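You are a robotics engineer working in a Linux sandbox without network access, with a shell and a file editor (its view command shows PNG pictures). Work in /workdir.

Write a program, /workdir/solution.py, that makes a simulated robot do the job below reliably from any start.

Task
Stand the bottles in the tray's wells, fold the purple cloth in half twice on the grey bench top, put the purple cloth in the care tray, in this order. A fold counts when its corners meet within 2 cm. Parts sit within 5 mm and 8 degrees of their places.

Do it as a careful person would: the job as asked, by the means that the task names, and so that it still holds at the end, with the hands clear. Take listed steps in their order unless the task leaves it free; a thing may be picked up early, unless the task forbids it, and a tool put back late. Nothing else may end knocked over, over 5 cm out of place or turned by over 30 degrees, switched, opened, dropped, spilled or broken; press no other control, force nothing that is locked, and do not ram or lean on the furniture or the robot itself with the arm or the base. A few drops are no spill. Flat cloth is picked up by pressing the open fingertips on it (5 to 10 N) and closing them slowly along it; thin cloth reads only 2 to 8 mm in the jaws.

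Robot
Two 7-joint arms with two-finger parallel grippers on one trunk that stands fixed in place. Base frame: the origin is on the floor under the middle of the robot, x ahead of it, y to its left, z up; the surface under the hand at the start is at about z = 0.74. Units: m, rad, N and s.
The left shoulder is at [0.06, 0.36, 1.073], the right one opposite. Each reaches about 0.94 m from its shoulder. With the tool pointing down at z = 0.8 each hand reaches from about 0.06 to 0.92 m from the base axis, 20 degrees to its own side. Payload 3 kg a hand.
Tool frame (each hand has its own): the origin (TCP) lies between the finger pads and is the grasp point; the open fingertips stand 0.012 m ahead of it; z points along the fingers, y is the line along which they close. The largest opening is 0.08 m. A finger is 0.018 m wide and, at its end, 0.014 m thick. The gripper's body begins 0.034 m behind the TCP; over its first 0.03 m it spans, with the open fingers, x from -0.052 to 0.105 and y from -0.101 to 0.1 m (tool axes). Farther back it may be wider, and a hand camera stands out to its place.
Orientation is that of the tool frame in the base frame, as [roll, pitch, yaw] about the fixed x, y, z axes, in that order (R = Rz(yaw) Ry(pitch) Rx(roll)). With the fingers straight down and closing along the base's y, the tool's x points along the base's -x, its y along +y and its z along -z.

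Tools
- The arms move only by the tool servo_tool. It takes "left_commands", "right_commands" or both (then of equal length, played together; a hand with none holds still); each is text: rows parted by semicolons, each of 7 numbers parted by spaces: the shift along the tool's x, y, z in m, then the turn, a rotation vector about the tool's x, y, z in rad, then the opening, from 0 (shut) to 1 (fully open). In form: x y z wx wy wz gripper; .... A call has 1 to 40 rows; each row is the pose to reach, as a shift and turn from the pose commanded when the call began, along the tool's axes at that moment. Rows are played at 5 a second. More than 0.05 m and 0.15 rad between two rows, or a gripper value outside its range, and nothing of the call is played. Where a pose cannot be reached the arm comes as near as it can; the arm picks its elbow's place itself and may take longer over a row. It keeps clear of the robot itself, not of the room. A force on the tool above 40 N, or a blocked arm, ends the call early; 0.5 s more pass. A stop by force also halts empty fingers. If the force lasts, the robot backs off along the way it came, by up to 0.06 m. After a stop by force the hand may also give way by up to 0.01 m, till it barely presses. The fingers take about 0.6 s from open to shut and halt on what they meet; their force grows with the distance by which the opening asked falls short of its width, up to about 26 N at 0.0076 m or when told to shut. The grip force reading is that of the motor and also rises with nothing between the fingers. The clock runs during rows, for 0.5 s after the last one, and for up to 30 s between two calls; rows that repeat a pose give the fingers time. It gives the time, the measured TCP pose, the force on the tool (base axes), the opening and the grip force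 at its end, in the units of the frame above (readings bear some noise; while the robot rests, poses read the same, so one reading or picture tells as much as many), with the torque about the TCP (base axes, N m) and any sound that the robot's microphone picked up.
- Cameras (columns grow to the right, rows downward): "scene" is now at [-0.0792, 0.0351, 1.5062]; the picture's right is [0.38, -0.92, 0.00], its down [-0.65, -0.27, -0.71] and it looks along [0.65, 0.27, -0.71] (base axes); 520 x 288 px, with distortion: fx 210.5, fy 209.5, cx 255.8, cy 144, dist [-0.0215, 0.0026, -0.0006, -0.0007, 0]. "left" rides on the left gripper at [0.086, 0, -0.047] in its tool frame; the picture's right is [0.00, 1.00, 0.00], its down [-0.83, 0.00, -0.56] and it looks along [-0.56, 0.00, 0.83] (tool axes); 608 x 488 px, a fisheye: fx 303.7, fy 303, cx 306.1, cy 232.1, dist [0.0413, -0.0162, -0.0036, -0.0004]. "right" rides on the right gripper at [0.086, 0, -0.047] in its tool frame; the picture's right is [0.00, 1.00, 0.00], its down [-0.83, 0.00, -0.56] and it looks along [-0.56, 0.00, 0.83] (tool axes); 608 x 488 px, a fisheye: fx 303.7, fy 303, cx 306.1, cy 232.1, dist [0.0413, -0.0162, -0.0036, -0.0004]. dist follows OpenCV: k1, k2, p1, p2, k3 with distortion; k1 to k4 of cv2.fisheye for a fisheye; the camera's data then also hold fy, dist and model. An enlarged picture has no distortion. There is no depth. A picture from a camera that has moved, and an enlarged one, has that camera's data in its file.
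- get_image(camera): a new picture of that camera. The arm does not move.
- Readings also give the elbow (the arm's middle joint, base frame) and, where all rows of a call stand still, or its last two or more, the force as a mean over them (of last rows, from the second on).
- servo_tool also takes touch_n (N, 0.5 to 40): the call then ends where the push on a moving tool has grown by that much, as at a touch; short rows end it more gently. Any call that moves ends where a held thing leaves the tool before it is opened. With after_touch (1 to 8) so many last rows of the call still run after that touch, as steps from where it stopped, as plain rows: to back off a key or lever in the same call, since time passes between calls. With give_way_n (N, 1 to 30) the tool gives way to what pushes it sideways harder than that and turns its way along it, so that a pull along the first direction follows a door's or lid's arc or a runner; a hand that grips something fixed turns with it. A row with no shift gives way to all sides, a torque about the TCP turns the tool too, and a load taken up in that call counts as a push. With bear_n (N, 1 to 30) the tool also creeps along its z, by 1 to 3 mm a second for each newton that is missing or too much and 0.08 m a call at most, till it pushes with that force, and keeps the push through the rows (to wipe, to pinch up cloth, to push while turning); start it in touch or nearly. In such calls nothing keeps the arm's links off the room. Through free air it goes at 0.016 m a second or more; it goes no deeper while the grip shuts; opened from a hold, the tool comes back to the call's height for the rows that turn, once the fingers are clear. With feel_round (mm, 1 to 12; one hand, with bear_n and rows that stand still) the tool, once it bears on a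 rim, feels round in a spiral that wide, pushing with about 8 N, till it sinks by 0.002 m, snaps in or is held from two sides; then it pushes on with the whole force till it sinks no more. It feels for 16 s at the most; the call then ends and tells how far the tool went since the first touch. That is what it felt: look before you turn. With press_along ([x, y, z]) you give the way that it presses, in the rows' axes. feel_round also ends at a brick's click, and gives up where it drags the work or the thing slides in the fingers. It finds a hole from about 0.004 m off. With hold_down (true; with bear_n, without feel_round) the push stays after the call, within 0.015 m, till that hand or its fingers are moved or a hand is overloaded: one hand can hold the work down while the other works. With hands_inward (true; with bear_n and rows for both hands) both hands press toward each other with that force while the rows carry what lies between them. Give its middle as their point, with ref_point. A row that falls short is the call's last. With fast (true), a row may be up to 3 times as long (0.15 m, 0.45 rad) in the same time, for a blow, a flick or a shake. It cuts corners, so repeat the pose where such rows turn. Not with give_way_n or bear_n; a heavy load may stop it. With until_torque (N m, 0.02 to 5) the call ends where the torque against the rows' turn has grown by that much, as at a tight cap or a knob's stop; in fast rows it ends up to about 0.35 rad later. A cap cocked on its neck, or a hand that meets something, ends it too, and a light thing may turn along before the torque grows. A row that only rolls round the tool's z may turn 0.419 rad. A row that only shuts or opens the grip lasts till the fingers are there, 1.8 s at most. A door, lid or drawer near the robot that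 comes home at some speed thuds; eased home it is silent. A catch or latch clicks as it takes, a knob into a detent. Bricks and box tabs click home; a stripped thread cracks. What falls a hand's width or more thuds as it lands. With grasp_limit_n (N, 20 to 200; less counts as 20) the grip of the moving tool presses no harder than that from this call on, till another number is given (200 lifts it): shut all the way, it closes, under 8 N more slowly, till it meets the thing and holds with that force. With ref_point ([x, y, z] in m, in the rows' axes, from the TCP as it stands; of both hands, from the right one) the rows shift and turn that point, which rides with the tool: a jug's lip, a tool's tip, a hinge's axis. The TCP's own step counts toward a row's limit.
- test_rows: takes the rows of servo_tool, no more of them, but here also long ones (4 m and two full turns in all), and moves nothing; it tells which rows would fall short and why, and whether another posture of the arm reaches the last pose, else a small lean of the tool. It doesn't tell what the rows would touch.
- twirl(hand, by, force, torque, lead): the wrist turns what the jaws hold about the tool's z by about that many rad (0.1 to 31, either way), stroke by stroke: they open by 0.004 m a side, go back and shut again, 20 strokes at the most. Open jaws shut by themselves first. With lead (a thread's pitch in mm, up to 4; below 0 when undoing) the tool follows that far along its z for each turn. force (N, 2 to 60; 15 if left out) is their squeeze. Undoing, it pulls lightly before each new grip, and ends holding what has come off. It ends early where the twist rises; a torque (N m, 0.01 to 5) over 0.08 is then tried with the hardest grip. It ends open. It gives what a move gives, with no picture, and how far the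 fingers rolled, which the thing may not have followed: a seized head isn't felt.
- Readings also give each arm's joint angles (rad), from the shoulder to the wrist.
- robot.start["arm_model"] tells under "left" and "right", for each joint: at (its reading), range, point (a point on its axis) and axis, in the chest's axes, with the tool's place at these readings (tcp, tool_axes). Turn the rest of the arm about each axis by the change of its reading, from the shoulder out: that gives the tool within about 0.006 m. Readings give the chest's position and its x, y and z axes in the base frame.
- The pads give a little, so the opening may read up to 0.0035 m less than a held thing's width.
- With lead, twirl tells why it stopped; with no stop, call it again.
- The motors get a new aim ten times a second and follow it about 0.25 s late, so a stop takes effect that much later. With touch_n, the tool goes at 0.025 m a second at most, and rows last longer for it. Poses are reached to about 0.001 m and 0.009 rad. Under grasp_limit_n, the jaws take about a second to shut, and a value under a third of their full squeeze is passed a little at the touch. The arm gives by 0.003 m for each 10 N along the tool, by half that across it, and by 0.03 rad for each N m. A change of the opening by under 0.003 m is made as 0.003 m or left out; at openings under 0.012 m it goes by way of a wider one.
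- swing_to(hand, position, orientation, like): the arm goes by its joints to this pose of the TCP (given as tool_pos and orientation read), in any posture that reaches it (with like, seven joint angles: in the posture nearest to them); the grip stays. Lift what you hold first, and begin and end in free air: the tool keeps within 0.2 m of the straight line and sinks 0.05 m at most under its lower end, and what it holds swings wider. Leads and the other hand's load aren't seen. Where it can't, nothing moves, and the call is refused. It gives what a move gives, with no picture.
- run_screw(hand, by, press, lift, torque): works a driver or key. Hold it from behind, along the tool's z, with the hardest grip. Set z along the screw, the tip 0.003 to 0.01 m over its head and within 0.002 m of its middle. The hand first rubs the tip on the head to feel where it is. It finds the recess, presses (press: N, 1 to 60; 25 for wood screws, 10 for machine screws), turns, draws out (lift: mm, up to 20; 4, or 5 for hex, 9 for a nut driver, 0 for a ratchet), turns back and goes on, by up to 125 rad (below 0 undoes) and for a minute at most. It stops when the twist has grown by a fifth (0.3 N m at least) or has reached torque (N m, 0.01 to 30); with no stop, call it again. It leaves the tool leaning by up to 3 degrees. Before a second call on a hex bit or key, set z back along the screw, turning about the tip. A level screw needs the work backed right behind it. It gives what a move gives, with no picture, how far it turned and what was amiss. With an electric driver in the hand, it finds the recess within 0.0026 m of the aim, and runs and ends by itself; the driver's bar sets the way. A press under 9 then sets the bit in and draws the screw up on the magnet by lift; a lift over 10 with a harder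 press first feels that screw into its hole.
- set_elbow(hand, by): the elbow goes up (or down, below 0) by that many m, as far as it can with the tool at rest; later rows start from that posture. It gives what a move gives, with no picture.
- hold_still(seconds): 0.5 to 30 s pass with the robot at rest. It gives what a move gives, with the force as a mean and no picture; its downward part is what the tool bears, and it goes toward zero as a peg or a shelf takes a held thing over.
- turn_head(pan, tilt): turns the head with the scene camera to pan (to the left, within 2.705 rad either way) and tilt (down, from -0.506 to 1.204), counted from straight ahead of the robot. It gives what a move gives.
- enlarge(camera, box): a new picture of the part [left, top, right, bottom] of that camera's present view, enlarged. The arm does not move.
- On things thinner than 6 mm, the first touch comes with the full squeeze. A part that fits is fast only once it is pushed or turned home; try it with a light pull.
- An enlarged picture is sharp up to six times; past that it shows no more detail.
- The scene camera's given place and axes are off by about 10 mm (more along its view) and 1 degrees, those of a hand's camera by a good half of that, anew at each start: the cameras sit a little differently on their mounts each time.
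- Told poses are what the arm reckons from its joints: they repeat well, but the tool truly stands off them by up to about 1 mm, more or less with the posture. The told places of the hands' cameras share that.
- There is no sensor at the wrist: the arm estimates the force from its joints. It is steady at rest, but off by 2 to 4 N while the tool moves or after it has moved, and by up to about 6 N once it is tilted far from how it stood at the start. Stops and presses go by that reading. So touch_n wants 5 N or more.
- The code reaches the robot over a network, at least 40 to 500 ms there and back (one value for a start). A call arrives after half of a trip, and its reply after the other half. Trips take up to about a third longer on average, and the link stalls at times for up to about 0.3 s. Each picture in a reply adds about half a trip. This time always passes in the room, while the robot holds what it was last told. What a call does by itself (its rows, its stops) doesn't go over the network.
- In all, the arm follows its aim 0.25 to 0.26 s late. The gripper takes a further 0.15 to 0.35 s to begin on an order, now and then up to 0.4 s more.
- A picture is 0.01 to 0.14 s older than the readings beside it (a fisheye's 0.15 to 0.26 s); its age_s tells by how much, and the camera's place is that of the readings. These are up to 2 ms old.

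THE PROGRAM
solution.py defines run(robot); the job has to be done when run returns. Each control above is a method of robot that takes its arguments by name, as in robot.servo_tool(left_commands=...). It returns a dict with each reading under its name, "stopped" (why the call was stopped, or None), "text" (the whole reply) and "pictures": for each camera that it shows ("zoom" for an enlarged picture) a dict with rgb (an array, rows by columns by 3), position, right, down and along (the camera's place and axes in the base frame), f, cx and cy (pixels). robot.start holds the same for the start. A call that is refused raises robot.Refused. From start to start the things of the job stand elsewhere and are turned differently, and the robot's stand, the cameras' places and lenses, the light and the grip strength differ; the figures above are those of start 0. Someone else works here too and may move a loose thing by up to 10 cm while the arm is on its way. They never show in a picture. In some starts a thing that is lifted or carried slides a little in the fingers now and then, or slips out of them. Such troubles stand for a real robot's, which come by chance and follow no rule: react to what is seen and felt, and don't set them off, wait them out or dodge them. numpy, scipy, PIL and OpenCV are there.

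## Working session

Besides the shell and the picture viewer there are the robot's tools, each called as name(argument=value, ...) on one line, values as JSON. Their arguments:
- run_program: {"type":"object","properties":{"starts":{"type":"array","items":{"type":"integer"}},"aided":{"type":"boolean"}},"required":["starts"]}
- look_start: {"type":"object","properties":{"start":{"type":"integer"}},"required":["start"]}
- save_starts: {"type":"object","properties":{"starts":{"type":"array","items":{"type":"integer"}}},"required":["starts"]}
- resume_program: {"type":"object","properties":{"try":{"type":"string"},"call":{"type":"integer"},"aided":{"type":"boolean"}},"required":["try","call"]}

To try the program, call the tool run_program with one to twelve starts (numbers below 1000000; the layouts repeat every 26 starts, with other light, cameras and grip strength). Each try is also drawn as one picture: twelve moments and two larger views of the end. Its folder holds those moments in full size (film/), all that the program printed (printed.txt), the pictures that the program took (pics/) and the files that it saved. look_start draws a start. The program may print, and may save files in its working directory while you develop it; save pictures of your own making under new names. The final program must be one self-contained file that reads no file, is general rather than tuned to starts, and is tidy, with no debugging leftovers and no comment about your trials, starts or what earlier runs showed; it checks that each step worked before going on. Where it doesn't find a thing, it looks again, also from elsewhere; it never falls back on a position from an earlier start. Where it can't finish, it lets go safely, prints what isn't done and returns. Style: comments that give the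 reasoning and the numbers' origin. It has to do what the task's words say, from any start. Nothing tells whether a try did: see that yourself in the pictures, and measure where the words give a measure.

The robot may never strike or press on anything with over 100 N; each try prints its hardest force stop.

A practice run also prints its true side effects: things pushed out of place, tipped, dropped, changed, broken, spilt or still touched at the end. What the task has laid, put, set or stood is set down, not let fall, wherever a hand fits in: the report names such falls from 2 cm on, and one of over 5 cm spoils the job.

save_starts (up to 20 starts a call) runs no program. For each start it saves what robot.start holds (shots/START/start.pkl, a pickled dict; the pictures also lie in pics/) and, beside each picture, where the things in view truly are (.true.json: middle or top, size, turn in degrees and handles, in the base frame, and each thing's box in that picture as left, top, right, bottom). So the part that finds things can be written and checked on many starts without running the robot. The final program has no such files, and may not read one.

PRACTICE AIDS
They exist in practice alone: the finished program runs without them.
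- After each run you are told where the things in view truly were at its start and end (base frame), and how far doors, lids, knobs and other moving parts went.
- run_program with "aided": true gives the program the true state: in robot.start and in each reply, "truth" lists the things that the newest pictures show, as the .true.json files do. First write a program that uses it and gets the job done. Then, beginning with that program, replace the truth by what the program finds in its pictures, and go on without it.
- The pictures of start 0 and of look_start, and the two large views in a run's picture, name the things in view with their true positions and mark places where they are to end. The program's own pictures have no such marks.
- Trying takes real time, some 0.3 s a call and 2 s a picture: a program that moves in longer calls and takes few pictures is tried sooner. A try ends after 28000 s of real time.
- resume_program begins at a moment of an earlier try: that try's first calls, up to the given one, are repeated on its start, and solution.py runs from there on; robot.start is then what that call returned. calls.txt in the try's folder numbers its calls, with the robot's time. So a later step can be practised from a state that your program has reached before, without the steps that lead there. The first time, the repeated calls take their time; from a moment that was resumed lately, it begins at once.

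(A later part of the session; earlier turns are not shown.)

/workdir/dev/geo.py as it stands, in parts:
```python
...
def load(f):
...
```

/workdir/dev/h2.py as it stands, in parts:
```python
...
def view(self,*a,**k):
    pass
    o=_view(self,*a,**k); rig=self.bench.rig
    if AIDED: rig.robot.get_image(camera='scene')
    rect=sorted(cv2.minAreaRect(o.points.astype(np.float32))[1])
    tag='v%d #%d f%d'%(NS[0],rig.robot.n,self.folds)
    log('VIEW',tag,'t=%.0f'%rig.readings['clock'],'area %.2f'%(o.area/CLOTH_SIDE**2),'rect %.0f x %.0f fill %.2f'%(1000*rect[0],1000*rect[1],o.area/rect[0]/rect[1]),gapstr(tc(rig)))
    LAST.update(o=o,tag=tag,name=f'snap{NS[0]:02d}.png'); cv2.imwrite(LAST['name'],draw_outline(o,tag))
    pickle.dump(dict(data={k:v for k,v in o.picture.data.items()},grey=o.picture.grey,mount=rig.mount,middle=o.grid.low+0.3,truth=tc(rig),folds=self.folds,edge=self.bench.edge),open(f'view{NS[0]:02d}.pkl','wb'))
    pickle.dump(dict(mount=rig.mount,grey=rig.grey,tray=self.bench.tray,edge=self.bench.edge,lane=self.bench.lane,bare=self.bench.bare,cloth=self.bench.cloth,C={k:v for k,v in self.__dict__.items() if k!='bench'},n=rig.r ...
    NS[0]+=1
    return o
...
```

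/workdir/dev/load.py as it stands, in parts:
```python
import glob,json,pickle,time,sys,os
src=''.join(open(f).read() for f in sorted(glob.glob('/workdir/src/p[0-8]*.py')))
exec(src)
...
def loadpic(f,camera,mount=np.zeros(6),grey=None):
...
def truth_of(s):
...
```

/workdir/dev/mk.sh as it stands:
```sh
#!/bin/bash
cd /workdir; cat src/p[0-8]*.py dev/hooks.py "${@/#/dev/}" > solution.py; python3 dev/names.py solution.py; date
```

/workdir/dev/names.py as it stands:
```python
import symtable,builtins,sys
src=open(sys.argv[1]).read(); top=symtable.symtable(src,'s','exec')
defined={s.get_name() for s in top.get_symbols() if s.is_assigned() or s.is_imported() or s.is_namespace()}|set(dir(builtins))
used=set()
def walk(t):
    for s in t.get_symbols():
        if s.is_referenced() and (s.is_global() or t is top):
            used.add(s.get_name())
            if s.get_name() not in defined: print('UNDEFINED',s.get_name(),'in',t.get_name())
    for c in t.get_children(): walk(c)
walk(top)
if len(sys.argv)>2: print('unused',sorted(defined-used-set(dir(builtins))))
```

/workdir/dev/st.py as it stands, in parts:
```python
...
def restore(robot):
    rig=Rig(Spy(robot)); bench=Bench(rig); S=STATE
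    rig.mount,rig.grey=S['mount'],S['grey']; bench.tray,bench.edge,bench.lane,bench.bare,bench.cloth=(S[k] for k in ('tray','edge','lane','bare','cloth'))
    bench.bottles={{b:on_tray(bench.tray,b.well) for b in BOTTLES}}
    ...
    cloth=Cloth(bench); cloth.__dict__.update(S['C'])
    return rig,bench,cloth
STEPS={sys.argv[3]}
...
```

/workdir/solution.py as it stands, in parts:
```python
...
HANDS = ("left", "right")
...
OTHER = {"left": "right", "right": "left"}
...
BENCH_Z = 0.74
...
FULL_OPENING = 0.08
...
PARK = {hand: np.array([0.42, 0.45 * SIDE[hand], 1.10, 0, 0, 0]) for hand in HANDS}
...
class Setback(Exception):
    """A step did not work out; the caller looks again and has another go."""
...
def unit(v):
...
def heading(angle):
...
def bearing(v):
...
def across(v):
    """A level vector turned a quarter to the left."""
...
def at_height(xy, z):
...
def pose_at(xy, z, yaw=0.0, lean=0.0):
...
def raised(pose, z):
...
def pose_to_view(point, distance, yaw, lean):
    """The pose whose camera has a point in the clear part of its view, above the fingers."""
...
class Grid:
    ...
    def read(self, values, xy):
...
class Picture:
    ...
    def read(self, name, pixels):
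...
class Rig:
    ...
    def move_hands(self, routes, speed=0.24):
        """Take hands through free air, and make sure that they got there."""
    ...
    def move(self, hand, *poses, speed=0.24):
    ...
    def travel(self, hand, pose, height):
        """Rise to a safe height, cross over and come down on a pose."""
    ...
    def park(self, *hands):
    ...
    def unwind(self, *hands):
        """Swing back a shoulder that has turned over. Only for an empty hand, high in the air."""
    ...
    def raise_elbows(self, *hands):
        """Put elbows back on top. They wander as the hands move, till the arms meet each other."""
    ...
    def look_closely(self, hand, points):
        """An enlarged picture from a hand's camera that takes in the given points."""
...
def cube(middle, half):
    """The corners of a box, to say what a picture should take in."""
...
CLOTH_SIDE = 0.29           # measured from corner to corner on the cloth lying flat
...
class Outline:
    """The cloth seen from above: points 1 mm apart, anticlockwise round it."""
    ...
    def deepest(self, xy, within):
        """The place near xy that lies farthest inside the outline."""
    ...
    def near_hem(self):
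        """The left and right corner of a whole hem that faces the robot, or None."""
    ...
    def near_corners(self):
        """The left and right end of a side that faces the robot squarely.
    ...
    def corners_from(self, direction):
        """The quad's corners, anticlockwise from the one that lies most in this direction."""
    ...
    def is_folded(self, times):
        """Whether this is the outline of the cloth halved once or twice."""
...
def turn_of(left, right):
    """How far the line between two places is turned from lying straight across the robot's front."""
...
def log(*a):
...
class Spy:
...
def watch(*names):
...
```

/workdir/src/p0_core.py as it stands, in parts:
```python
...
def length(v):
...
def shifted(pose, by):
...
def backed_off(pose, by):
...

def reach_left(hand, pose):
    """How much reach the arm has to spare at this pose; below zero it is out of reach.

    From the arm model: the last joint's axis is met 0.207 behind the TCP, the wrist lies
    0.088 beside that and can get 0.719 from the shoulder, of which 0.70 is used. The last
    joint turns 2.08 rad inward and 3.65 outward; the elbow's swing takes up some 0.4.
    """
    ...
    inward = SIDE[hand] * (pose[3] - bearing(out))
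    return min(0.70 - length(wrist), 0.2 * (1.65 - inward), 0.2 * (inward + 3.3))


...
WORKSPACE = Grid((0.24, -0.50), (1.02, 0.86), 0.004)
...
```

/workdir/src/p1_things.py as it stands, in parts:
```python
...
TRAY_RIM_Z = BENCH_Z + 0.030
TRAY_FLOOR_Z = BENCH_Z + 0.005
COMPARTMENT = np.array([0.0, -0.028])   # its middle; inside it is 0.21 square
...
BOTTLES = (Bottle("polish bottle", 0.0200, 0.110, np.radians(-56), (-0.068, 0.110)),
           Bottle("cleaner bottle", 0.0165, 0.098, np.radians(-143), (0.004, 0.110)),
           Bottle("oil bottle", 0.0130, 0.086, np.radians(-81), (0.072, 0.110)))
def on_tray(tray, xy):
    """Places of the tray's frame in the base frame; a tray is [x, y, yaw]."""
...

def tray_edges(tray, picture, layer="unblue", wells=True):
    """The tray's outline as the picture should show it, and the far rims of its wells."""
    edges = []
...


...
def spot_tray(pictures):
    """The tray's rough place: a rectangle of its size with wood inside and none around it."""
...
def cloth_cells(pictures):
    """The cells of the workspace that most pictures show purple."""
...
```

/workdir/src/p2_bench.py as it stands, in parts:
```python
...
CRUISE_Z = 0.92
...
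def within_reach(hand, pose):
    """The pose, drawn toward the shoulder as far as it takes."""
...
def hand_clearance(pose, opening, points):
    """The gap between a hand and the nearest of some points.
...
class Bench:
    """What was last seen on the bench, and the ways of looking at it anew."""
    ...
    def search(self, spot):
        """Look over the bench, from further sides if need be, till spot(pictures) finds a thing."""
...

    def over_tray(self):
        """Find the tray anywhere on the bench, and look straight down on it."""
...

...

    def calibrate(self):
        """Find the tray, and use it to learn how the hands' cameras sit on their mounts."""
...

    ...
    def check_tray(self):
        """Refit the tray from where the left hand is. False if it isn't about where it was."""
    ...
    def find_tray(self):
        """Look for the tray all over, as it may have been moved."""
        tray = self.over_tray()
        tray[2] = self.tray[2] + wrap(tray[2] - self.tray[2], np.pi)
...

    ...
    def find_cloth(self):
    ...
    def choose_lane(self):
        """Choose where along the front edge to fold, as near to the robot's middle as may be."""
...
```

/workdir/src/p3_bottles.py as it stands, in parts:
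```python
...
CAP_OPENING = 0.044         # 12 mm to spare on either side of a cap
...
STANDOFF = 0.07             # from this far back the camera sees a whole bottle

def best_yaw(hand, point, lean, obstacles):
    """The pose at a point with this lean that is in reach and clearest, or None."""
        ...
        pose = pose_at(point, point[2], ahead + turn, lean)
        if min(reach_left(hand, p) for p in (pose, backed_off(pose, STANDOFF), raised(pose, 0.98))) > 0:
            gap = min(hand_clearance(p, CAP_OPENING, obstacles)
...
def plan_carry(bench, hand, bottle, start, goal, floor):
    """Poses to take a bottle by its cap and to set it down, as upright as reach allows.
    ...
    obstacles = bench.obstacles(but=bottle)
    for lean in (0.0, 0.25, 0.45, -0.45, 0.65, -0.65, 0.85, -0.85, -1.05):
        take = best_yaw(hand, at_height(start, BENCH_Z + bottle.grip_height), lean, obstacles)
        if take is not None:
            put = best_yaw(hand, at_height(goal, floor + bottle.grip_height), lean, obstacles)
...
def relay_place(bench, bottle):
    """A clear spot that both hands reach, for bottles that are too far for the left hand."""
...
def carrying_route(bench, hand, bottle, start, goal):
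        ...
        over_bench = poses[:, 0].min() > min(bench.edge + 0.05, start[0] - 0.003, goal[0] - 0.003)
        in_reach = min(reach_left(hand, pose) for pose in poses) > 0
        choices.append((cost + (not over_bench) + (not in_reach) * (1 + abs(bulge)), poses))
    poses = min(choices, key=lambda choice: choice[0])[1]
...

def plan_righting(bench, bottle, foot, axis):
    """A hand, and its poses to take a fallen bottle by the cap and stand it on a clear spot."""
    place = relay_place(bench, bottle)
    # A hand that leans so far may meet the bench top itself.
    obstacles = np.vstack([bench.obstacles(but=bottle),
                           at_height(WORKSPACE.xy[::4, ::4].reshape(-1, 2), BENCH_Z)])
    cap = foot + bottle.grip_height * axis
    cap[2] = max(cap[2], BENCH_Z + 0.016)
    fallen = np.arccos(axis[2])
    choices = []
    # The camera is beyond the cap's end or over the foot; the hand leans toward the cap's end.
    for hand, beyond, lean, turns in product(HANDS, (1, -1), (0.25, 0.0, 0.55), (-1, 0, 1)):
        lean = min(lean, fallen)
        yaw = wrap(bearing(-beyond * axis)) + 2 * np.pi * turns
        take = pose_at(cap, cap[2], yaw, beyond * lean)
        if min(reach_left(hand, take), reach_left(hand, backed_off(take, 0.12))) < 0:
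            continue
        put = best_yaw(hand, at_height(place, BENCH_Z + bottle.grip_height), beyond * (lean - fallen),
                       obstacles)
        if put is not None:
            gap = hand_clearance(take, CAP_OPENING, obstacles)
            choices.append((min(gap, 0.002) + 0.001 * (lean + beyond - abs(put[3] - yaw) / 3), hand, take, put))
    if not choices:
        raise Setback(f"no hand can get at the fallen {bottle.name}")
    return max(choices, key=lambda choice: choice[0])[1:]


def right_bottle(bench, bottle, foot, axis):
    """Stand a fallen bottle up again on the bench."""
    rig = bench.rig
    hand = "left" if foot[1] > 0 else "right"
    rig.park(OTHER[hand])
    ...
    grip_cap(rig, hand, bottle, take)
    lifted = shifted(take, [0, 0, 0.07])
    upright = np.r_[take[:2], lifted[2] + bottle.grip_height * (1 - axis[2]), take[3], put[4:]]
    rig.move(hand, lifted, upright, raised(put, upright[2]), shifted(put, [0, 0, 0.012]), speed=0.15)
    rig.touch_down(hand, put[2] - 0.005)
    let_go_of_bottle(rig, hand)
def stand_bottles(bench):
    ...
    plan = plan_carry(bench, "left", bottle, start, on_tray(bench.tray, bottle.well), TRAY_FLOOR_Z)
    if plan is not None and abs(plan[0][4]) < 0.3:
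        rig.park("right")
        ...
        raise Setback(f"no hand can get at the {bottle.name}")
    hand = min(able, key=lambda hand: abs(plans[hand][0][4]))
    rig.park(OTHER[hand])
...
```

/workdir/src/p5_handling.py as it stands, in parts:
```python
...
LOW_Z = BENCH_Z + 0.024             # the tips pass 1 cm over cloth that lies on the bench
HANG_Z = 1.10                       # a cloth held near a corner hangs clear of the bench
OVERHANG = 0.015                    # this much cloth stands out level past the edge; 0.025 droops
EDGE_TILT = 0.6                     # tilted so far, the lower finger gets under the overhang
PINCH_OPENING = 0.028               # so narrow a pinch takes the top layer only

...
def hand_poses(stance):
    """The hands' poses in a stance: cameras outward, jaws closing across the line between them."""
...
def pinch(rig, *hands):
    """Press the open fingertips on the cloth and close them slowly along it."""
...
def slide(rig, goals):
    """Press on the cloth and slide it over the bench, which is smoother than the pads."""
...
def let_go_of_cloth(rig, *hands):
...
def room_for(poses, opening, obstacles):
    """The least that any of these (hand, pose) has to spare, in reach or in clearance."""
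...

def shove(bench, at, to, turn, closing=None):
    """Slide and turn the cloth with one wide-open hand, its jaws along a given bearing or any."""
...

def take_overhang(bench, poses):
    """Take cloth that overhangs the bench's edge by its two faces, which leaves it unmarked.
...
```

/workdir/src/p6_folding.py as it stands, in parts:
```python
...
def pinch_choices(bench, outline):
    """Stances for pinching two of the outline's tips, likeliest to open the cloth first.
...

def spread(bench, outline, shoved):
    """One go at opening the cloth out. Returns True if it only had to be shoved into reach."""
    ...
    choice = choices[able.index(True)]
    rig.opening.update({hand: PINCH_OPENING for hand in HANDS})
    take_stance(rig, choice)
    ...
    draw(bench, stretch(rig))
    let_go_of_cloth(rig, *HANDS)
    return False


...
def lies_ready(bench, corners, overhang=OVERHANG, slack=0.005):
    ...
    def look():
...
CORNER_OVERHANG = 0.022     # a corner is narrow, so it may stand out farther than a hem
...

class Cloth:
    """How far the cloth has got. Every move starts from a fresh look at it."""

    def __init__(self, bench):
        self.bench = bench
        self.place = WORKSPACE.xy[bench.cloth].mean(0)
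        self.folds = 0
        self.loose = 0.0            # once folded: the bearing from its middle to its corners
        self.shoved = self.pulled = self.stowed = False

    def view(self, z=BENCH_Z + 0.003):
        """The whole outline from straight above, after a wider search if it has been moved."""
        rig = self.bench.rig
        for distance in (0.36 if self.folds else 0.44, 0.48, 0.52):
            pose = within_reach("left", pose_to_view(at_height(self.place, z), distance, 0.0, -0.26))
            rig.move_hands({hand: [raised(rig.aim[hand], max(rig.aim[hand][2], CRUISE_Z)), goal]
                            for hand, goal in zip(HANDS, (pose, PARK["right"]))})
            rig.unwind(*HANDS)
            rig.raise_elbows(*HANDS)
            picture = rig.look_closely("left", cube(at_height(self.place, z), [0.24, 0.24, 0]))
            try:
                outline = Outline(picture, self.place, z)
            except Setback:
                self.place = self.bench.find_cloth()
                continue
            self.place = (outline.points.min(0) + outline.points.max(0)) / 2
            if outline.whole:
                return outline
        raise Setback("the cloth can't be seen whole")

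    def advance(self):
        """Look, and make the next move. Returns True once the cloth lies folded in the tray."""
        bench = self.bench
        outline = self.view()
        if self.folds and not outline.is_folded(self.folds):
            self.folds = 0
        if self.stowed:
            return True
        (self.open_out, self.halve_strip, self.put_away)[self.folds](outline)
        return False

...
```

```bash
cd /workdir && python3 - <<'E'
p='/workdir/src/p2_bench.py'; s=open(p).read()
a=s.index('    def over_tray('); b=s.index('    def calibrate(')
s=s[:a]+'''    def go_over(self, tray):
        view = pose_to_view(at_height(tray, TRAY_RIM_Z), 0.35, 0.0, -0.35)
        self.rig.travel("left", within_reach("left", view), CRUISE_Z)

    def over_tray(self):
        """Find the tray anywhere on the bench, and look straight down on it."""
        def spot(pictures):
            tray = spot_tray(pictures)
            if tray is None:
                return None
            self.go_over(tray)
            return spot_tray([self.rig.look("left")])

        tray = self.search(spot)
        if tray is None:
            raise Setback("the tray is nowhere to be seen")
        return tray

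'''+s[b:]
s=s.replace('''        """Look for the tray all over, as it may have been moved."""
        tray = self.over_tray()''','''        """Look at the tray, and for it all over if it has been moved."""
        self.go_over(self.tray)
        if self.check_tray():
            return
        tray = self.over_tray()''')
open(p,'w').write(s)

p='/workdir/src/p1_things.py'; s=open(p).read()
s=s.replace('''def tray_edges(''','''def past_compartment(tray, xy):
    """How far places lie beyond the compartment's walls; below zero they are inside."""
    axes = np.stack([heading(tray[2]), across(heading(tray[2]))], 1)
    return np.abs((xy - on_tray(tray, COMPARTMENT)) @ axes).max(-1) - 0.105


def tray_edges(''')
open(p,'w').write(s)

p='/workdir/src/p5_handling.py'; s=open(p).read()
a=s.index('def shove('); b=s.index('def take_overhang(')
s=s[:a]+'''def roomiest_hand(bench, at, to, turn, yaws, opening):
    """A hand with room to go from one place to another, turning on its way, and its two poses."""
    obstacles = bench.obstacles(cloth=False)

    def poses(yaw):
        return [pose_at(at + u * (to - at), BENCH_Z + 0.014, yaw + u * turn) for u in (0, 0.5, 1)]

    def merit(choice):
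        hand, yaw = choice
        room = room_for([(hand, pose) for pose in poses(yaw)], opening, obstacles)
        # The left hand is the one that is over the cloth already.
        return min(room, 0.015) - 0.001 * abs(yaw + turn / 2) - 0.002 * (hand == "right"), room

    hand, yaw = max(product(HANDS, yaws), key=merit)
    return (hand, *poses(yaw)[::2]) if merit((hand, yaw))[1] > 0 else None


def shove(bench, at, to, turn, closing=None):
    """Slide and turn the cloth with one wide-open hand, its jaws along a given bearing or any."""
    rig = bench.rig
    yaws = ANY_YAW if closing is None else closing + np.pi * np.arange(-2.5, 3)
    plan = roomiest_hand(bench, at, to, turn, yaws, FULL_OPENING)
    if plan is None:
        raise Setback("there is no room for a hand on the cloth")
    hand, start, goal = plan
    rig.park(OTHER[hand])
    rig.opening[hand] = FULL_OPENING
    rig.travel(hand, raised(start, LOW_Z + 0.004), CRUISE_Z)
    slide(rig, {hand: goal})


def fetch(bench, outline):
    """Lift the cloth out of the tray, or out of a tight spot, and lay it on the clear strip."""
    rig, lane = bench.rig, np.array([bench.edge + 0.16, bench.lane])
    places = [outline.deepest(outline.middle + by * unit(lane - outline.middle), 0.02)
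              for by in (0.0, 0.03, 0.06, 0.09)]
    plan = next(filter(None, (roomiest_hand(bench, at, at, 0.0, ANY_YAW, 0.04) for at in places)), None)
    if plan is None:
        raise Setback("no hand can get at the cloth")
    hand, start, _ = plan
    rig.park(OTHER[hand])
    rig.opening[hand] = PINCH_OPENING
    rig.travel(hand, raised(start, LOW_Z + 0.012), CRUISE_Z)
    pinch(rig, hand)
    rig.move(hand, within_reach(hand, raised(start, HANG_Z)), pose_at(lane - [0.04, 0], HANG_Z),
             pose_at(lane - [0.04, 0], 0.96), pose_at(lane + [0.08, 0], LOW_Z + 0.02), speed=0.16)
    let_go_of_cloth(rig, hand)


'''+s[b:]
s=s.replace('''PINCH_OPENING = 0.028 ''','''ANY_YAW = np.arange(-4, 4, 0.4)
PINCH_OPENING = 0.028 ''')
open(p,'w').write(s)

p='/workdir/src/p6_folding.py'; s=open(p).read()
a=s.index('class Cloth:')
s=s[:a]+'''class Cloth:
    """How far the cloth has got. Every move starts from a fresh look at it."""

    def __init__(self, bench):
        self.bench = bench
        self.place = None
        self.folds = 0
        self.loose = 0.0            # once folded: the bearing from its middle to its corners
        self.last = None            # the move that was last begun

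    def view(self, z=BENCH_Z + 0.003):
        """The whole outline from straight above, after a wider search if it has been moved."""
        rig = self.bench.rig
        for distance in (0.36 if self.folds else 0.44, 0.48, 0.52):
            pose = within_reach("left", pose_to_view(at_height(self.place, z), distance, 0.0, -0.26))
            rig.move_hands({hand: [raised(rig.aim[hand], max(rig.aim[hand][2], CRUISE_Z)), goal]
                            for hand, goal in zip(HANDS, (pose, PARK["right"]))})
            rig.unwind(*HANDS)
            rig.raise_elbows(*HANDS)
            picture = rig.look_closely("left", cube(at_height(self.place, z), [0.24, 0.24, 0]))
            try:
                outline = Outline(picture, self.place, z)
            except Setback:
                self.place = self.bench.find_cloth()
                continue
            self.place = (outline.points.min(0) + outline.points.max(0)) / 2
            if outline.whole:
                return outline
        raise Setback("the cloth can't be seen whole")

    def advance(self):
        """Look, and make the next move. Returns True once the cloth lies folded in the tray."""
        bench = self.bench
        if self.place is None:
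            self.place = bench.find_cloth()
            bench.choose_lane()
        outline = self.view()
        if self.folds and not outline.is_folded(self.folds):
            self.folds = 0
        beyond = past_compartment(bench.tray, outline.points)
        if self.folds == 2 and beyond.max() < 0.003:
            return True
        if np.mean(beyond < 0) > 0.15:
            self.folds = 0
            self.make(fetch, outline)
        else:
            (self.open_out, self.halve_strip, self.put_away)[self.folds](outline)
        return False

    def make(self, move, *how):
        """Make a move that leaves the cloth on the clear strip."""
        self.last, self.place = move, np.array([self.bench.edge + 0.15, self.bench.lane])
        move(self.bench, *how)

    def open_out(self, outline):
        bench = self.bench
        hem, ends = outline.near_hem(), outline.near_corners()
        if (self.last is pull_hem_to_edge and lies_ready(bench, ends, slack=0.01)
                and np.ptp(ends[:, 1]) > CLOTH_SIDE - 0.03):
            self.make(fold_sheet, ends)
            self.folds, self.loose = 1, np.pi
        elif (hem is not None and hem[:, 0].min() > bench.edge + 0.002 and not outline.is_folded(1)
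              and self.last not in (fold_sheet, fold_strip)):
            self.make(pull_hem_to_edge, hem)
        else:
            self.make(*plan_spreading(bench, outline, self.last is shove))

    def halve_strip(self, outline):
        """Turn the strip till its loose side is on the left and one end overhangs; fold it."""
        bench = self.bench
        corners = outline.corners_from(self.loose + 1.1)
        along = unit(corners[2:].mean(0) - corners[:2].mean(0))
        if along[0] > 0.98:
            corners[:2] = outline.near_corners()
        if lies_ready(bench, corners[:2]):
            self.make(fold_strip, corners)
            self.folds, self.loose = 2, np.pi / 4
            bench.find_tray()
            return
        turn = -turn_of(*corners[:2]) if along[0] > 0.98 else -bearing(along)
        # Swung round too near the edge, its corners would sweep over it and droop.
        inside, beyond = (CLOTH_SIDE / 2, 0.03) if abs(turn) > 0.3 else (0.09, 0.0)
        self.make(shove, corners[:2].mean(0) + inside * along,
                  np.array([bench.edge - OVERHANG + inside + beyond, bench.lane]), turn, bearing(along))
        self.loose = np.pi / 2

    def put_away(self, outline):
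        """Turn the quarter till its four corners overhang, pointing at the robot; stow it."""
        bench = self.bench
        corners = outline.corners_from(self.loose)
        along = unit(corners[2] - corners[0])
        if lies_ready(bench, corners[:1], CORNER_OVERHANG) and abs(bearing(along)) < 0.1:
            self.folds = 0          # if it drops on the way, it is folded afresh
            self.make(stow, corners[0])
            self.folds, self.place = 2, on_tray(bench.tray, COMPARTMENT)
            return
        beyond = 0.02 if abs(bearing(along)) > 0.3 else 0.0
        self.make(shove, corners[0] + 0.095 * along,
                  np.array([bench.edge - CORNER_OVERHANG + 0.095 + beyond, bench.lane]),
                  -bearing(along), bearing(across(along)))
        self.loose = np.pi
'''
a=s.index('def spread('); b=s.index('    rig.opening.update({hand: PINCH_OPENING')
s=s[:a]+'''def plan_spreading(bench, outline, shoved):
    """The move that best opens the cloth out, or first brings it within both hands' reach."""
    obstacles = bench.obstacles(cloth=False)
    choices = pinch_choices(bench, outline)
    able = [room_for(hand_poses(raised(choice, BENCH_Z + 0.014)).items(), PINCH_OPENING, obstacles)
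            > 0.004 and min(pose[0] for pose in hand_poses(choice).values()) > bench.edge + 0.025
            for choice in choices]
    overhangs = outline.points[:, 0].min() < bench.edge + 0.002
    if any(able) and (shoved or able[0] and not overhangs):
        return spread, choices[able.index(True)]
    at = outline.deepest(outline.middle, 0.05)
    to, turn = ((at + [0.08, 0], 0.0) if overhangs else
                (np.array([bench.edge + 0.19, bench.lane]), -choices[0][4] if choices else 0.0))
    if shoved and not overhangs or roomiest_hand(bench, at, to, turn, ANY_YAW, FULL_OPENING) is None:
        return fetch, outline
    return shove, at, to, turn


def spread(bench, choice):
    """Pinch the cloth in two places, hang it out between the hands and draw it onto the bench."""
    rig = bench.rig
'''+s[b:]
s=s.replace('''    let_go_of_cloth(rig, *HANDS)
    return False
''','''    let_go_of_cloth(rig, *HANDS)
''')
open(p,'w').write(s)
E
sed -i 's#src/p\[0-8\]\*.py#src/p[0-9]*.py#' dev/mk.sh dev/load.py
cat > dev/e10.py <<'E'
_run=run
watch('spot_bottle','fit_tilted_bottle','plan_righting','set_in_well','fetch','stands_in_well')
_cl=Bench.choose_lane
def cl(self): _cl(self); log('LANE',self.edge,self.lane,self.tray)
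Bench.choose_lane=cl
_lgs=let_go_safely
def let_go_safely(bench):
    import sys
    log('SETBACK',sys.exc_info()[1],f'#{bench.rig.robot.n}'); _lgs(bench)
_cr=carrying_route
def carrying_route(bench,hand,bottle,a,b):
    r=_cr(bench,hand,bottle,a,b); log('CARRY',hand,bottle.name,np.round(1000*(r[:,2]-bottle.grip_height-BENCH_Z)).astype(int).tolist()); return r
def run(robot):
    _run(Spy(robot))
E
dev/mk.sh h2.py e10.py; python3 dev/names.py solution.py x | head
```

```text
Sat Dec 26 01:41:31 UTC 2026
unused ['resume', 'time']
```

```bash
cd /workdir && sed -i "s/C={k:v for k,v in self.__dict__.items() if k!='bench'}/C={k:(v.__name__ if callable(v) else v) for k,v in self.__dict__.items() if k!='bench'}/" dev/h2.py && sed -i "s/    return rig,bench,cloth/    cloth.last=globals().get(S['C'].get('last') or '')\n    return rig,bench,cloth/" dev/st.py && cat > dev/t6.py <<'E'
exec(open('/workdir/dev/load.py').read())
ims=[]
for s in range(26):
    T=truth_of(s); t=T['care tray']
    b=Bench(None); b.tray=np.r_[t['centre'][:2],np.radians(t['yaw'])]; b.edge=0.35
    b.bottles={k:np.array(T[k.name]['centre'][:2]) for k in BOTTLES}
    ps=[loadpic(f'/workdir/shots/{s}/pics/'+f,h) for h in ('scene',) for f in os.listdir(f'/workdir/shots/{s}/pics') if f.endswith(h+'.png')]
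    b.cloth=cloth_cells(ps); b.bare=(WORKSPACE.xy[...,0]>0.35)&(WORKSPACE.xy[...,1]>-0.22)&(length(WORKSPACE.xy-b.tray[:2])>0.16)
    im=np.stack([b.cloth,b.bare*0.3,b.bare*0.3],-1)*255; im=np.ascontiguousarray(im.astype(np.uint8))
    U=lambda q:tuple(int(v) for v in ((np.array(q)[:2]-WORKSPACE.low)/0.004)[::-1])
    out=[]
    for k in BOTTLES:
        well=on_tray(b.tray,k.well); st=b.bottles[k]; t0=time.time()
        plan=plan_carry(b,'left',k,st,well,TRAY_FLOOR_Z)
        legs=[]
        if plan is None or abs(plan[0][4])>0.3:
            relay=relay_place(b,k); plans={h:plan_carry(b,h,k,st,relay,BENCH_Z) for h in HANDS}
            h=min([h for h in HANDS if plans[h] is not None],key=lambda h:abs(plans[h][0][4])); legs.append((h,plans[h]))
            plan=plan_carry(b,'left',k,relay,well,TRAY_FLOOR_Z)
        if plan is None: out.append('NOPLAN')
        else: legs.append(('left',plan))
        for h,pl in legs:
            r=carrying_route(b,h,k,*pl); z=r[:,2]-k.grip_height-BENCH_Z
            out.append('%s%d:%d/%d/%d L%.2f'%(h[0],len(r),1000*z[0],1000*z.max(),(z>0.03).sum(),pl[0][4]))
            for q,zz in zip(r,z): cv2.circle(im,U(q),1,(0,255,0) if zz<0.03 else (0,255,255) if zz<0.05 else (0,0,255),-1)
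        b.bottles[k]=well
    print(s,*out,'%.1fs'%(time.time()-t0)); ims.append(im[::-1,::-1][20:,40:300])
ims+=[0*ims[0]]*4
cv2.imwrite('/workdir/tmp/m.png',np.vstack([np.hstack(ims[i:i+6]) for i in range(0,30,6)]))
for ang in np.arange(0,6.2,0.8):
    ax=at_height(heading(ang),0); t0=time.time(); print(plan_righting(b,BOTTLES[2],np.array([0.7,-0.05,0.753]),ax),'%.1f'%(time.time()-t0))
E
python3 dev/t6.py | sed 's/array//g'
```

```text
0 l30:15/75/6 L0.00 l30:15/45/5 L0.00 l36:15/45/9 L0.00 0.1s
1 l27:15/45/5 L0.00 l33:15/45/5 L0.25 l22:15/45/5 L0.00 0.1s
2 l20:15/45/5 L0.00 l15:75/75/12 L0.00 l26:15/45/5 L0.00 0.1s
3 l29:15/45/5 L0.00 l22:53/75/22 L0.00 l26:15/45/9 L0.00 0.1s
4 l34:15/45/9 L0.00 l40:15/45/9 L0.00 l40:15/45/9 L0.00 0.1s
5 l30:15/45/10 L0.00 l24:15/45/5 L0.00 l30:15/45/5 L0.25 0.1s
6 l23:15/45/7 L0.00 l29:15/45/5 L0.25 l20:15/45/5 L0.00 0.1s
7 l26:15/45/5 L0.00 r10:15/15/0 L0.00 l25:15/45/5 L0.00 l8:15/15/0 L0.45 l27:15/45/5 L0.00 0.3s
8 l35:15/45/7 L0.00 l34:15/45/9 L0.00 l29:15/45/9 L0.00 0.1s
9 l24:85/105/14 L0.00 r20:15/15/0 L0.65 l23:15/45/5 L0.00 l19:15/45/5 L0.00 0.1s
10 l24:15/45/5 L0.25 l27:15/45/6 L0.00 l12:15/15/0 L0.45 l28:15/45/5 L0.00 0.2s
11 r9:15/15/0 L0.00 l22:15/45/5 L0.00 l22:15/45/5 L0.00 r12:15/15/0 L0.00 l29:15/45/5 L0.00 0.3s
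12 r11:15/15/0 L0.00 l37:15/45/10 L0.00 l38:15/45/9 L0.00 r7:15/15/0 L0.25 l26:35/75/15 L0.00 0.3s
13 l30:15/45/6 L0.25 l26:15/97/10 L0.00 l33:15/45/5 L0.00 0.1s
14 l31:15/45/5 L0.00 r12:15/20/0 L0.25 l24:15/75/17 L0.00 l20:15/45/5 L0.00 0.1s
15 l19:15/45/5 L0.00 l23:15/45/10 L0.25 l35:15/45/9 L0.25 0.1s
16 l34:15/45/12 L0.00 l25:15/45/5 L0.00 l13:15/45/5 L0.00 0.1sTraceback (most recent call last):
  File "/workdir/dev/t6.py", line 18, in <module>
    h=min([h for h in HANDS if plans[h] is not None],key=lambda h:abs(plans[h][0][4])); legs.append((h,plans[h]))
ValueError: min() iterable argument is empty
```

View /workdir/tmp/m.png

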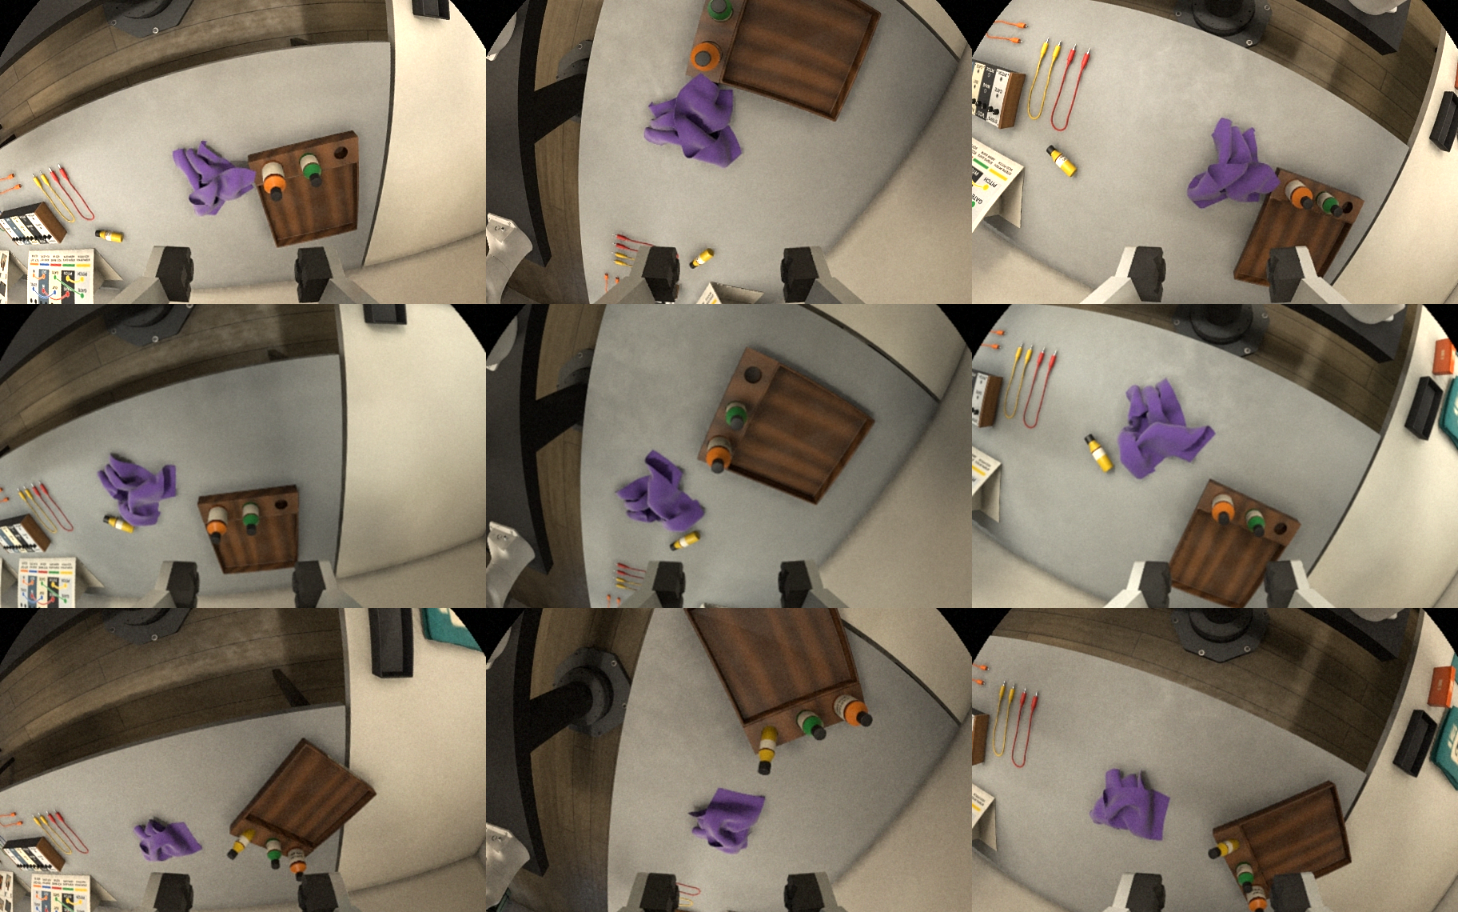

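```bash
cd /workdir && python3 - <<'E'
p='/workdir/src/p3_bottles.py'; s=open(p).read()
s=s.replace('def best_yaw(hand, point, lean, obstacles):','def best_yaw(hand, point, lean, obstacles, strain=0.0):')
s=s.replace('''        if min(reach_left(hand, p) for p in (pose, backed_off(pose, STANDOFF), raised(pose, 0.98))) > 0:''','''        if all(reach_left(hand, p, strain) > 0 for p in (pose, backed_off(pose, STANDOFF), raised(pose, 0.96))):''')
s=s.replace('''    for lean in (0.0, 0.25, 0.45, -0.45, 0.65, -0.65, 0.85, -0.85, -1.05):
        take = best_yaw(hand, at_height(start, BENCH_Z + bottle.grip_height), lean, obstacles)
''','''    for strain, lean in product((0.0, 0.008, 0.015), (0.0, 0.25, 0.45, -0.45, 0.65, -0.65, 0.9, -0.9)):
        take = best_yaw(hand, at_height(start, BENCH_Z + bottle.grip_height), lean, obstacles, strain)
''')
s=s.replace('''        in_reach = min(reach_left(hand, pose) for pose in poses) > 0
''','''        in_reach = min(reach_left(hand, pose) for pose in poses) > min(reach_left(hand, start), 0)
''')
s=s.replace('''    hand = min(able, key=lambda hand: abs(plans[hand][0][4]))''','''    hand = min(able, key=lambda hand: abs(plans[hand][0][4]) - reach_left(hand, plans[hand][0]))''')
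s=s.replace('''    if plan is not None and abs(plan[0][4]) < 0.3:''','''    if plan is not None and abs(plan[0][4]) < 0.3 and reach_left("left", plan[0]) > 0:''')
open(p,'w').write(s)
p='/workdir/src/p0_core.py'; s=open(p).read()
s=s.replace('def reach_left(hand, pose):','def reach_left(hand, pose, strain=0.0):')
s=s.replace('''    0.088 beside that and can get 0.719 from the shoulder, of which 0.70 is used. The last
    joint turns 2.08 rad inward and 3.65 outward; the elbow's swing takes up some 0.4.''','''    0.088 beside that and can get 0.719 from the shoulder, of which 0.70 is used, or by some
    strain more. The last joint turns 2.08 rad inward and 3.65 outward; the elbow's swing
    takes up some 0.4.''')
s=s.replace('min(0.70 - length(wrist),','min(0.70 + strain - length(wrist),')
open(p,'w').write(s)
E
sed -i 's/if plan is None or abs(plan\[0\]\[4\])>0.3:/if plan is None or abs(plan[0][4])>0.3 or reach_left("left",plan[0])<0:/' dev/t6.py; python3 dev/t6.py | sed 's/array//g' | tail -18
```

```text
8 l35:15/45/7 L0.00 l34:15/45/9 L0.00 l29:15/45/9 L0.00 0.1s
9 l24:85/105/14 L0.00 r20:15/15/0 L0.65 l23:15/45/5 L0.00 l19:15/45/5 L0.00 0.1s
10 l24:15/45/5 L0.00 l27:15/45/6 L0.00 l12:15/15/0 L0.45 l28:15/45/5 L0.00 0.2s
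11 r9:15/15/0 L0.00 l22:15/45/5 L0.00 l22:15/45/5 L0.00 r12:15/15/0 L0.00 l29:15/45/5 L0.00 0.3s
12 r11:15/15/0 L0.00 l37:15/45/10 L0.00 l38:15/45/9 L0.00 r7:15/15/0 L0.25 l26:35/75/15 L0.00 0.2s
13 l30:15/45/6 L0.25 l26:15/97/10 L0.00 l33:15/45/5 L0.00 0.1s
14 l31:15/45/5 L0.00 r12:15/20/0 L0.25 l24:15/75/17 L0.00 l20:15/45/5 L0.00 0.1s
15 l19:15/45/5 L0.00 l23:15/45/10 L0.25 l35:15/45/11 L0.25 0.1s
16 l34:15/45/12 L0.00 l25:15/45/5 L0.00 l13:15/45/5 L0.00 0.1s
17 l13:15/55/6 L0.90 l26:15/45/5 L0.00 r10:15/15/0 L0.00 l37:15/45/8 L0.00 l30:15/45/5 L0.00 0.1s
18 l23:15/45/6 L0.00 r9:15/15/0 L0.45 l27:15/45/11 L0.00 l24:15/45/5 L0.00 0.1s
19 r10:15/15/0 L0.00 l36:15/45/6 L0.00 r13:15/15/0 L0.00 l33:15/45/11 L0.00 l33:15/45/9 L0.00 0.1s
20 l23:15/45/5 L0.00 l17:15/45/5 L0.00 l29:15/45/4 L0.00 0.1s
21 r13:15/15/0 L0.00 l36:15/45/11 L0.00 l26:15/45/8 L0.00 r8:15/15/0 L0.25 l20:15/45/5 L0.00 0.2s
22 r9:15/15/0 L0.00 l38:15/45/8 L0.00 r45:15/105/21 L-0.45 l32:15/45/9 L0.00 r7:15/15/0 L0.00 l32:15/45/15 L0.00 0.2s
23 l22:15/45/5 L0.00 l27:15/45/5 L0.00 l8:15/15/0 L0.45 l31:15/45/9 L0.00 0.2s
24 l22:15/45/5 L0.00 l30:15/45/5 L0.00 l34:15/45/12 L0.25 0.1s
25 l30:15/45/9 L0.00 l22:15/45/5 L0.00 l23:15/45/5 L0.00 0.1sTraceback (most recent call last):
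  File "/workdir/dev/t6.py", line 31, in <module>
    ax=at_height(heading(ang),0); t0=time.time(); print(plan_righting(b,BOTTLES[2],np.array([0.7,-0.05,0.753]),ax),'%.1f'%(time.time()-t0))
                                                        ~~~~~~~~~~~~~^^^^^^^^^^^^^^^^^^^^^^^^^^^^^^^^^^^^^^^^^^^^^
  File "<string>", line 1118, in plan_righting
Setback: no hand can get at the fallen oil bottle
```

View /workdir/tmp/m.png

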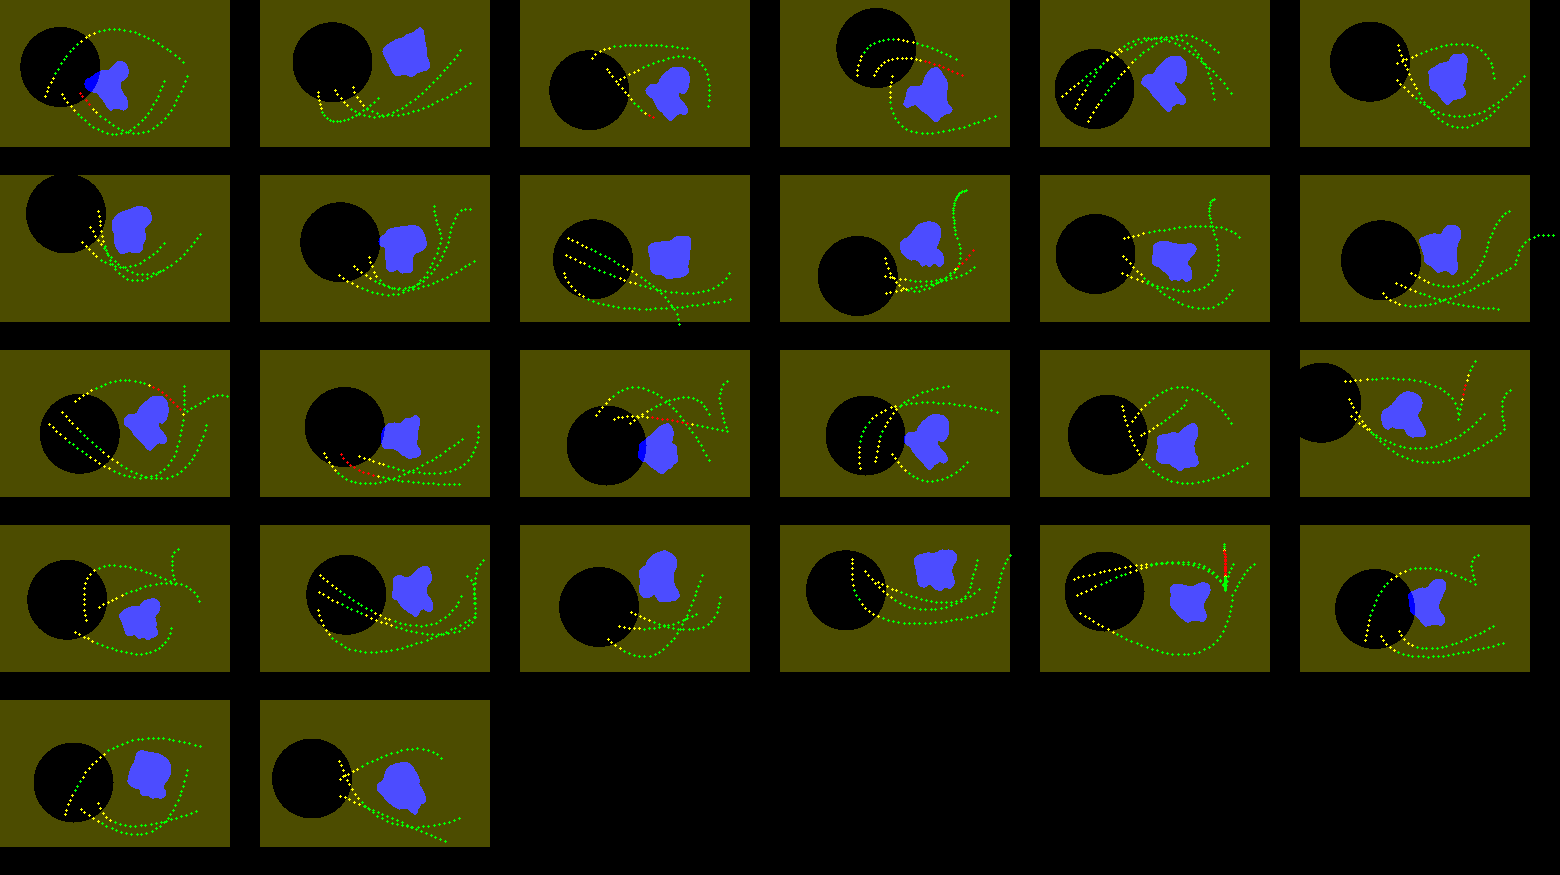

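```bash
cd /workdir && python3 - <<'E'
p='/workdir/src/p3_bottles.py'; s=open(p).read()
a=s.index('def plan_righting('); b=s.index('def right_bottle(')
s=s[:a]+'''def plan_righting(bench, bottle, foot, axis):
    """A hand, and its poses to take a fallen bottle by the cap and stand it on a clear spot.

    A bottle that lies too far off for that is only brought there, still lying.
    """
    place = relay_place(bench, bottle)
    # A hand that leans so far may meet the bench top itself.
    obstacles = np.vstack([bench.obstacles(but=bottle),
                           at_height(WORKSPACE.xy[::4, ::4].reshape(-1, 2), BENCH_Z)])
    cap = foot + bottle.grip_height * axis
    cap[2] = max(cap[2], BENCH_Z + 0.016)
    fallen = np.arccos(axis[2])
    for leans, turn, z in (((0.25, 0.0, 0.55), fallen, BENCH_Z + bottle.grip_height),
                           ((0.0, -0.3, -0.6), 0.0, BENCH_Z + bottle.radius + 0.004)):
        choices = []
        # The camera is beyond the cap's end or over the foot; the fingers lean toward the foot.
        for hand, beyond, lean, turns in product(HANDS, (1, -1), leans, (-1, 0, 1)):
            lean = min(lean, fallen)
            take = pose_at(cap, cap[2], bearing(-beyond * axis) + 2 * np.pi * turns, beyond * lean)
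            if min(reach_left(hand, pose, 0.008) for pose in (take, backed_off(take, STANDOFF))) > 0:
                put = best_yaw(hand, at_height(place, z), beyond * (lean - turn), obstacles)
                if put is not None:
                    gap = min(hand_clearance(take, CAP_OPENING, obstacles), 0.002)
                    choices.append((gap + 0.001 * (lean + beyond - abs(put[3] - take[3]) / 3),
                                    hand, take, put))
        if choices:
            return max(choices, key=lambda choice: choice[0])[1:]
    raise Setback(f"no hand can get at the fallen {bottle.name}")


'''+s[b:]
s=s.replace('''    lifted = shifted(take, [0, 0, 0.07])
    upright = np.r_[take[:2], lifted[2] + bottle.grip_height * (1 - axis[2]), take[3], put[4:]]
    rig.move(hand, lifted, upright, raised(put, upright[2]), shifted(put, [0, 0, 0.012]), speed=0.15)
''','''    # It is turned upright on the way, clear of the tray's rim and the cloth.
    rig.move(hand, shifted(take, [0, 0, 0.06]), shifted((take + put) / 2, [0, 0, 0.07]),
             shifted(put, [0, 0, 0.05]), shifted(put, [0, 0, 0.012]), speed=0.15)
''')
open(p,'w').write(s)
E
python3 dev/t6.py | sed 's/array//g' | tail -8; dev/mk.sh h2.py e10.py
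```

```text
('right', ([ 0.779 , -0.05  ,  0.756 ,  3.1416,  0.    ,  0.    ]), ([ 0.476 ,  0.252 ,  0.819 ,  3.5738, -1.5708,  0.    ])) 0.1
('left', ([ 0.755 ,  0.0067,  0.756 , -2.3416,  0.    ,  0.    ]), ([ 0.476 ,  0.252 ,  0.819 , -2.654 , -1.5708,  0.    ])) 0.2
('left', ([ 0.6977,  0.029 ,  0.756 , -1.5416,  0.    ,  0.    ]), ([ 0.476 ,  0.252 ,  0.819 , -2.654 , -1.5708,  0.    ])) 0.3
('left', ([ 0.6417,  0.0034,  0.756 , -0.7416,  0.    ,  0.    ]), ([ 0.476 ,  0.252 ,  0.819 , -2.654 , -1.5708,  0.    ])) 0.5
('left', ([ 0.6211, -0.0546,  0.756 ,  0.0584,  0.25  ,  0.    ]), ([ 0.476 ,  0.252 ,  0.819 , -2.654 , -1.3208,  0.    ])) 0.8
('right', ([ 0.6484, -0.1098,  0.756 ,  0.8584,  0.    ,  0.    ]), ([ 0.476 ,  0.252 ,  0.819 ,  3.5738, -1.5708,  0.    ])) 0.5
('right', ([ 0.7069, -0.1287,  0.756 ,  1.6584,  0.    ,  0.    ]), ([ 0.476 ,  0.252 ,  0.819 ,  3.5738, -1.5708,  0.    ])) 0.1
('right', ([ 0.7613, -0.0999,  0.756 ,  2.4584,  0.    ,  0.    ]), ([ 0.476 ,  0.252 ,  0.819 ,  3.5738, -1.5708,  0.    ])) 0.2
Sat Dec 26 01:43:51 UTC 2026
```

```bash
cd /workdir && sed -i 's/choices.append((gap + 0.001 \* (lean + beyond - abs(put\[3\] - take\[3\]) \/ 3),/choices.append((gap + 0.001 * (3 * lean + beyond - abs(put[3] - take[3]) \/ 3),/' src/p3_bottles.py && dev/mk.sh h2.py e10.py
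```

```text
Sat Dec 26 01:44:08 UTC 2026
```

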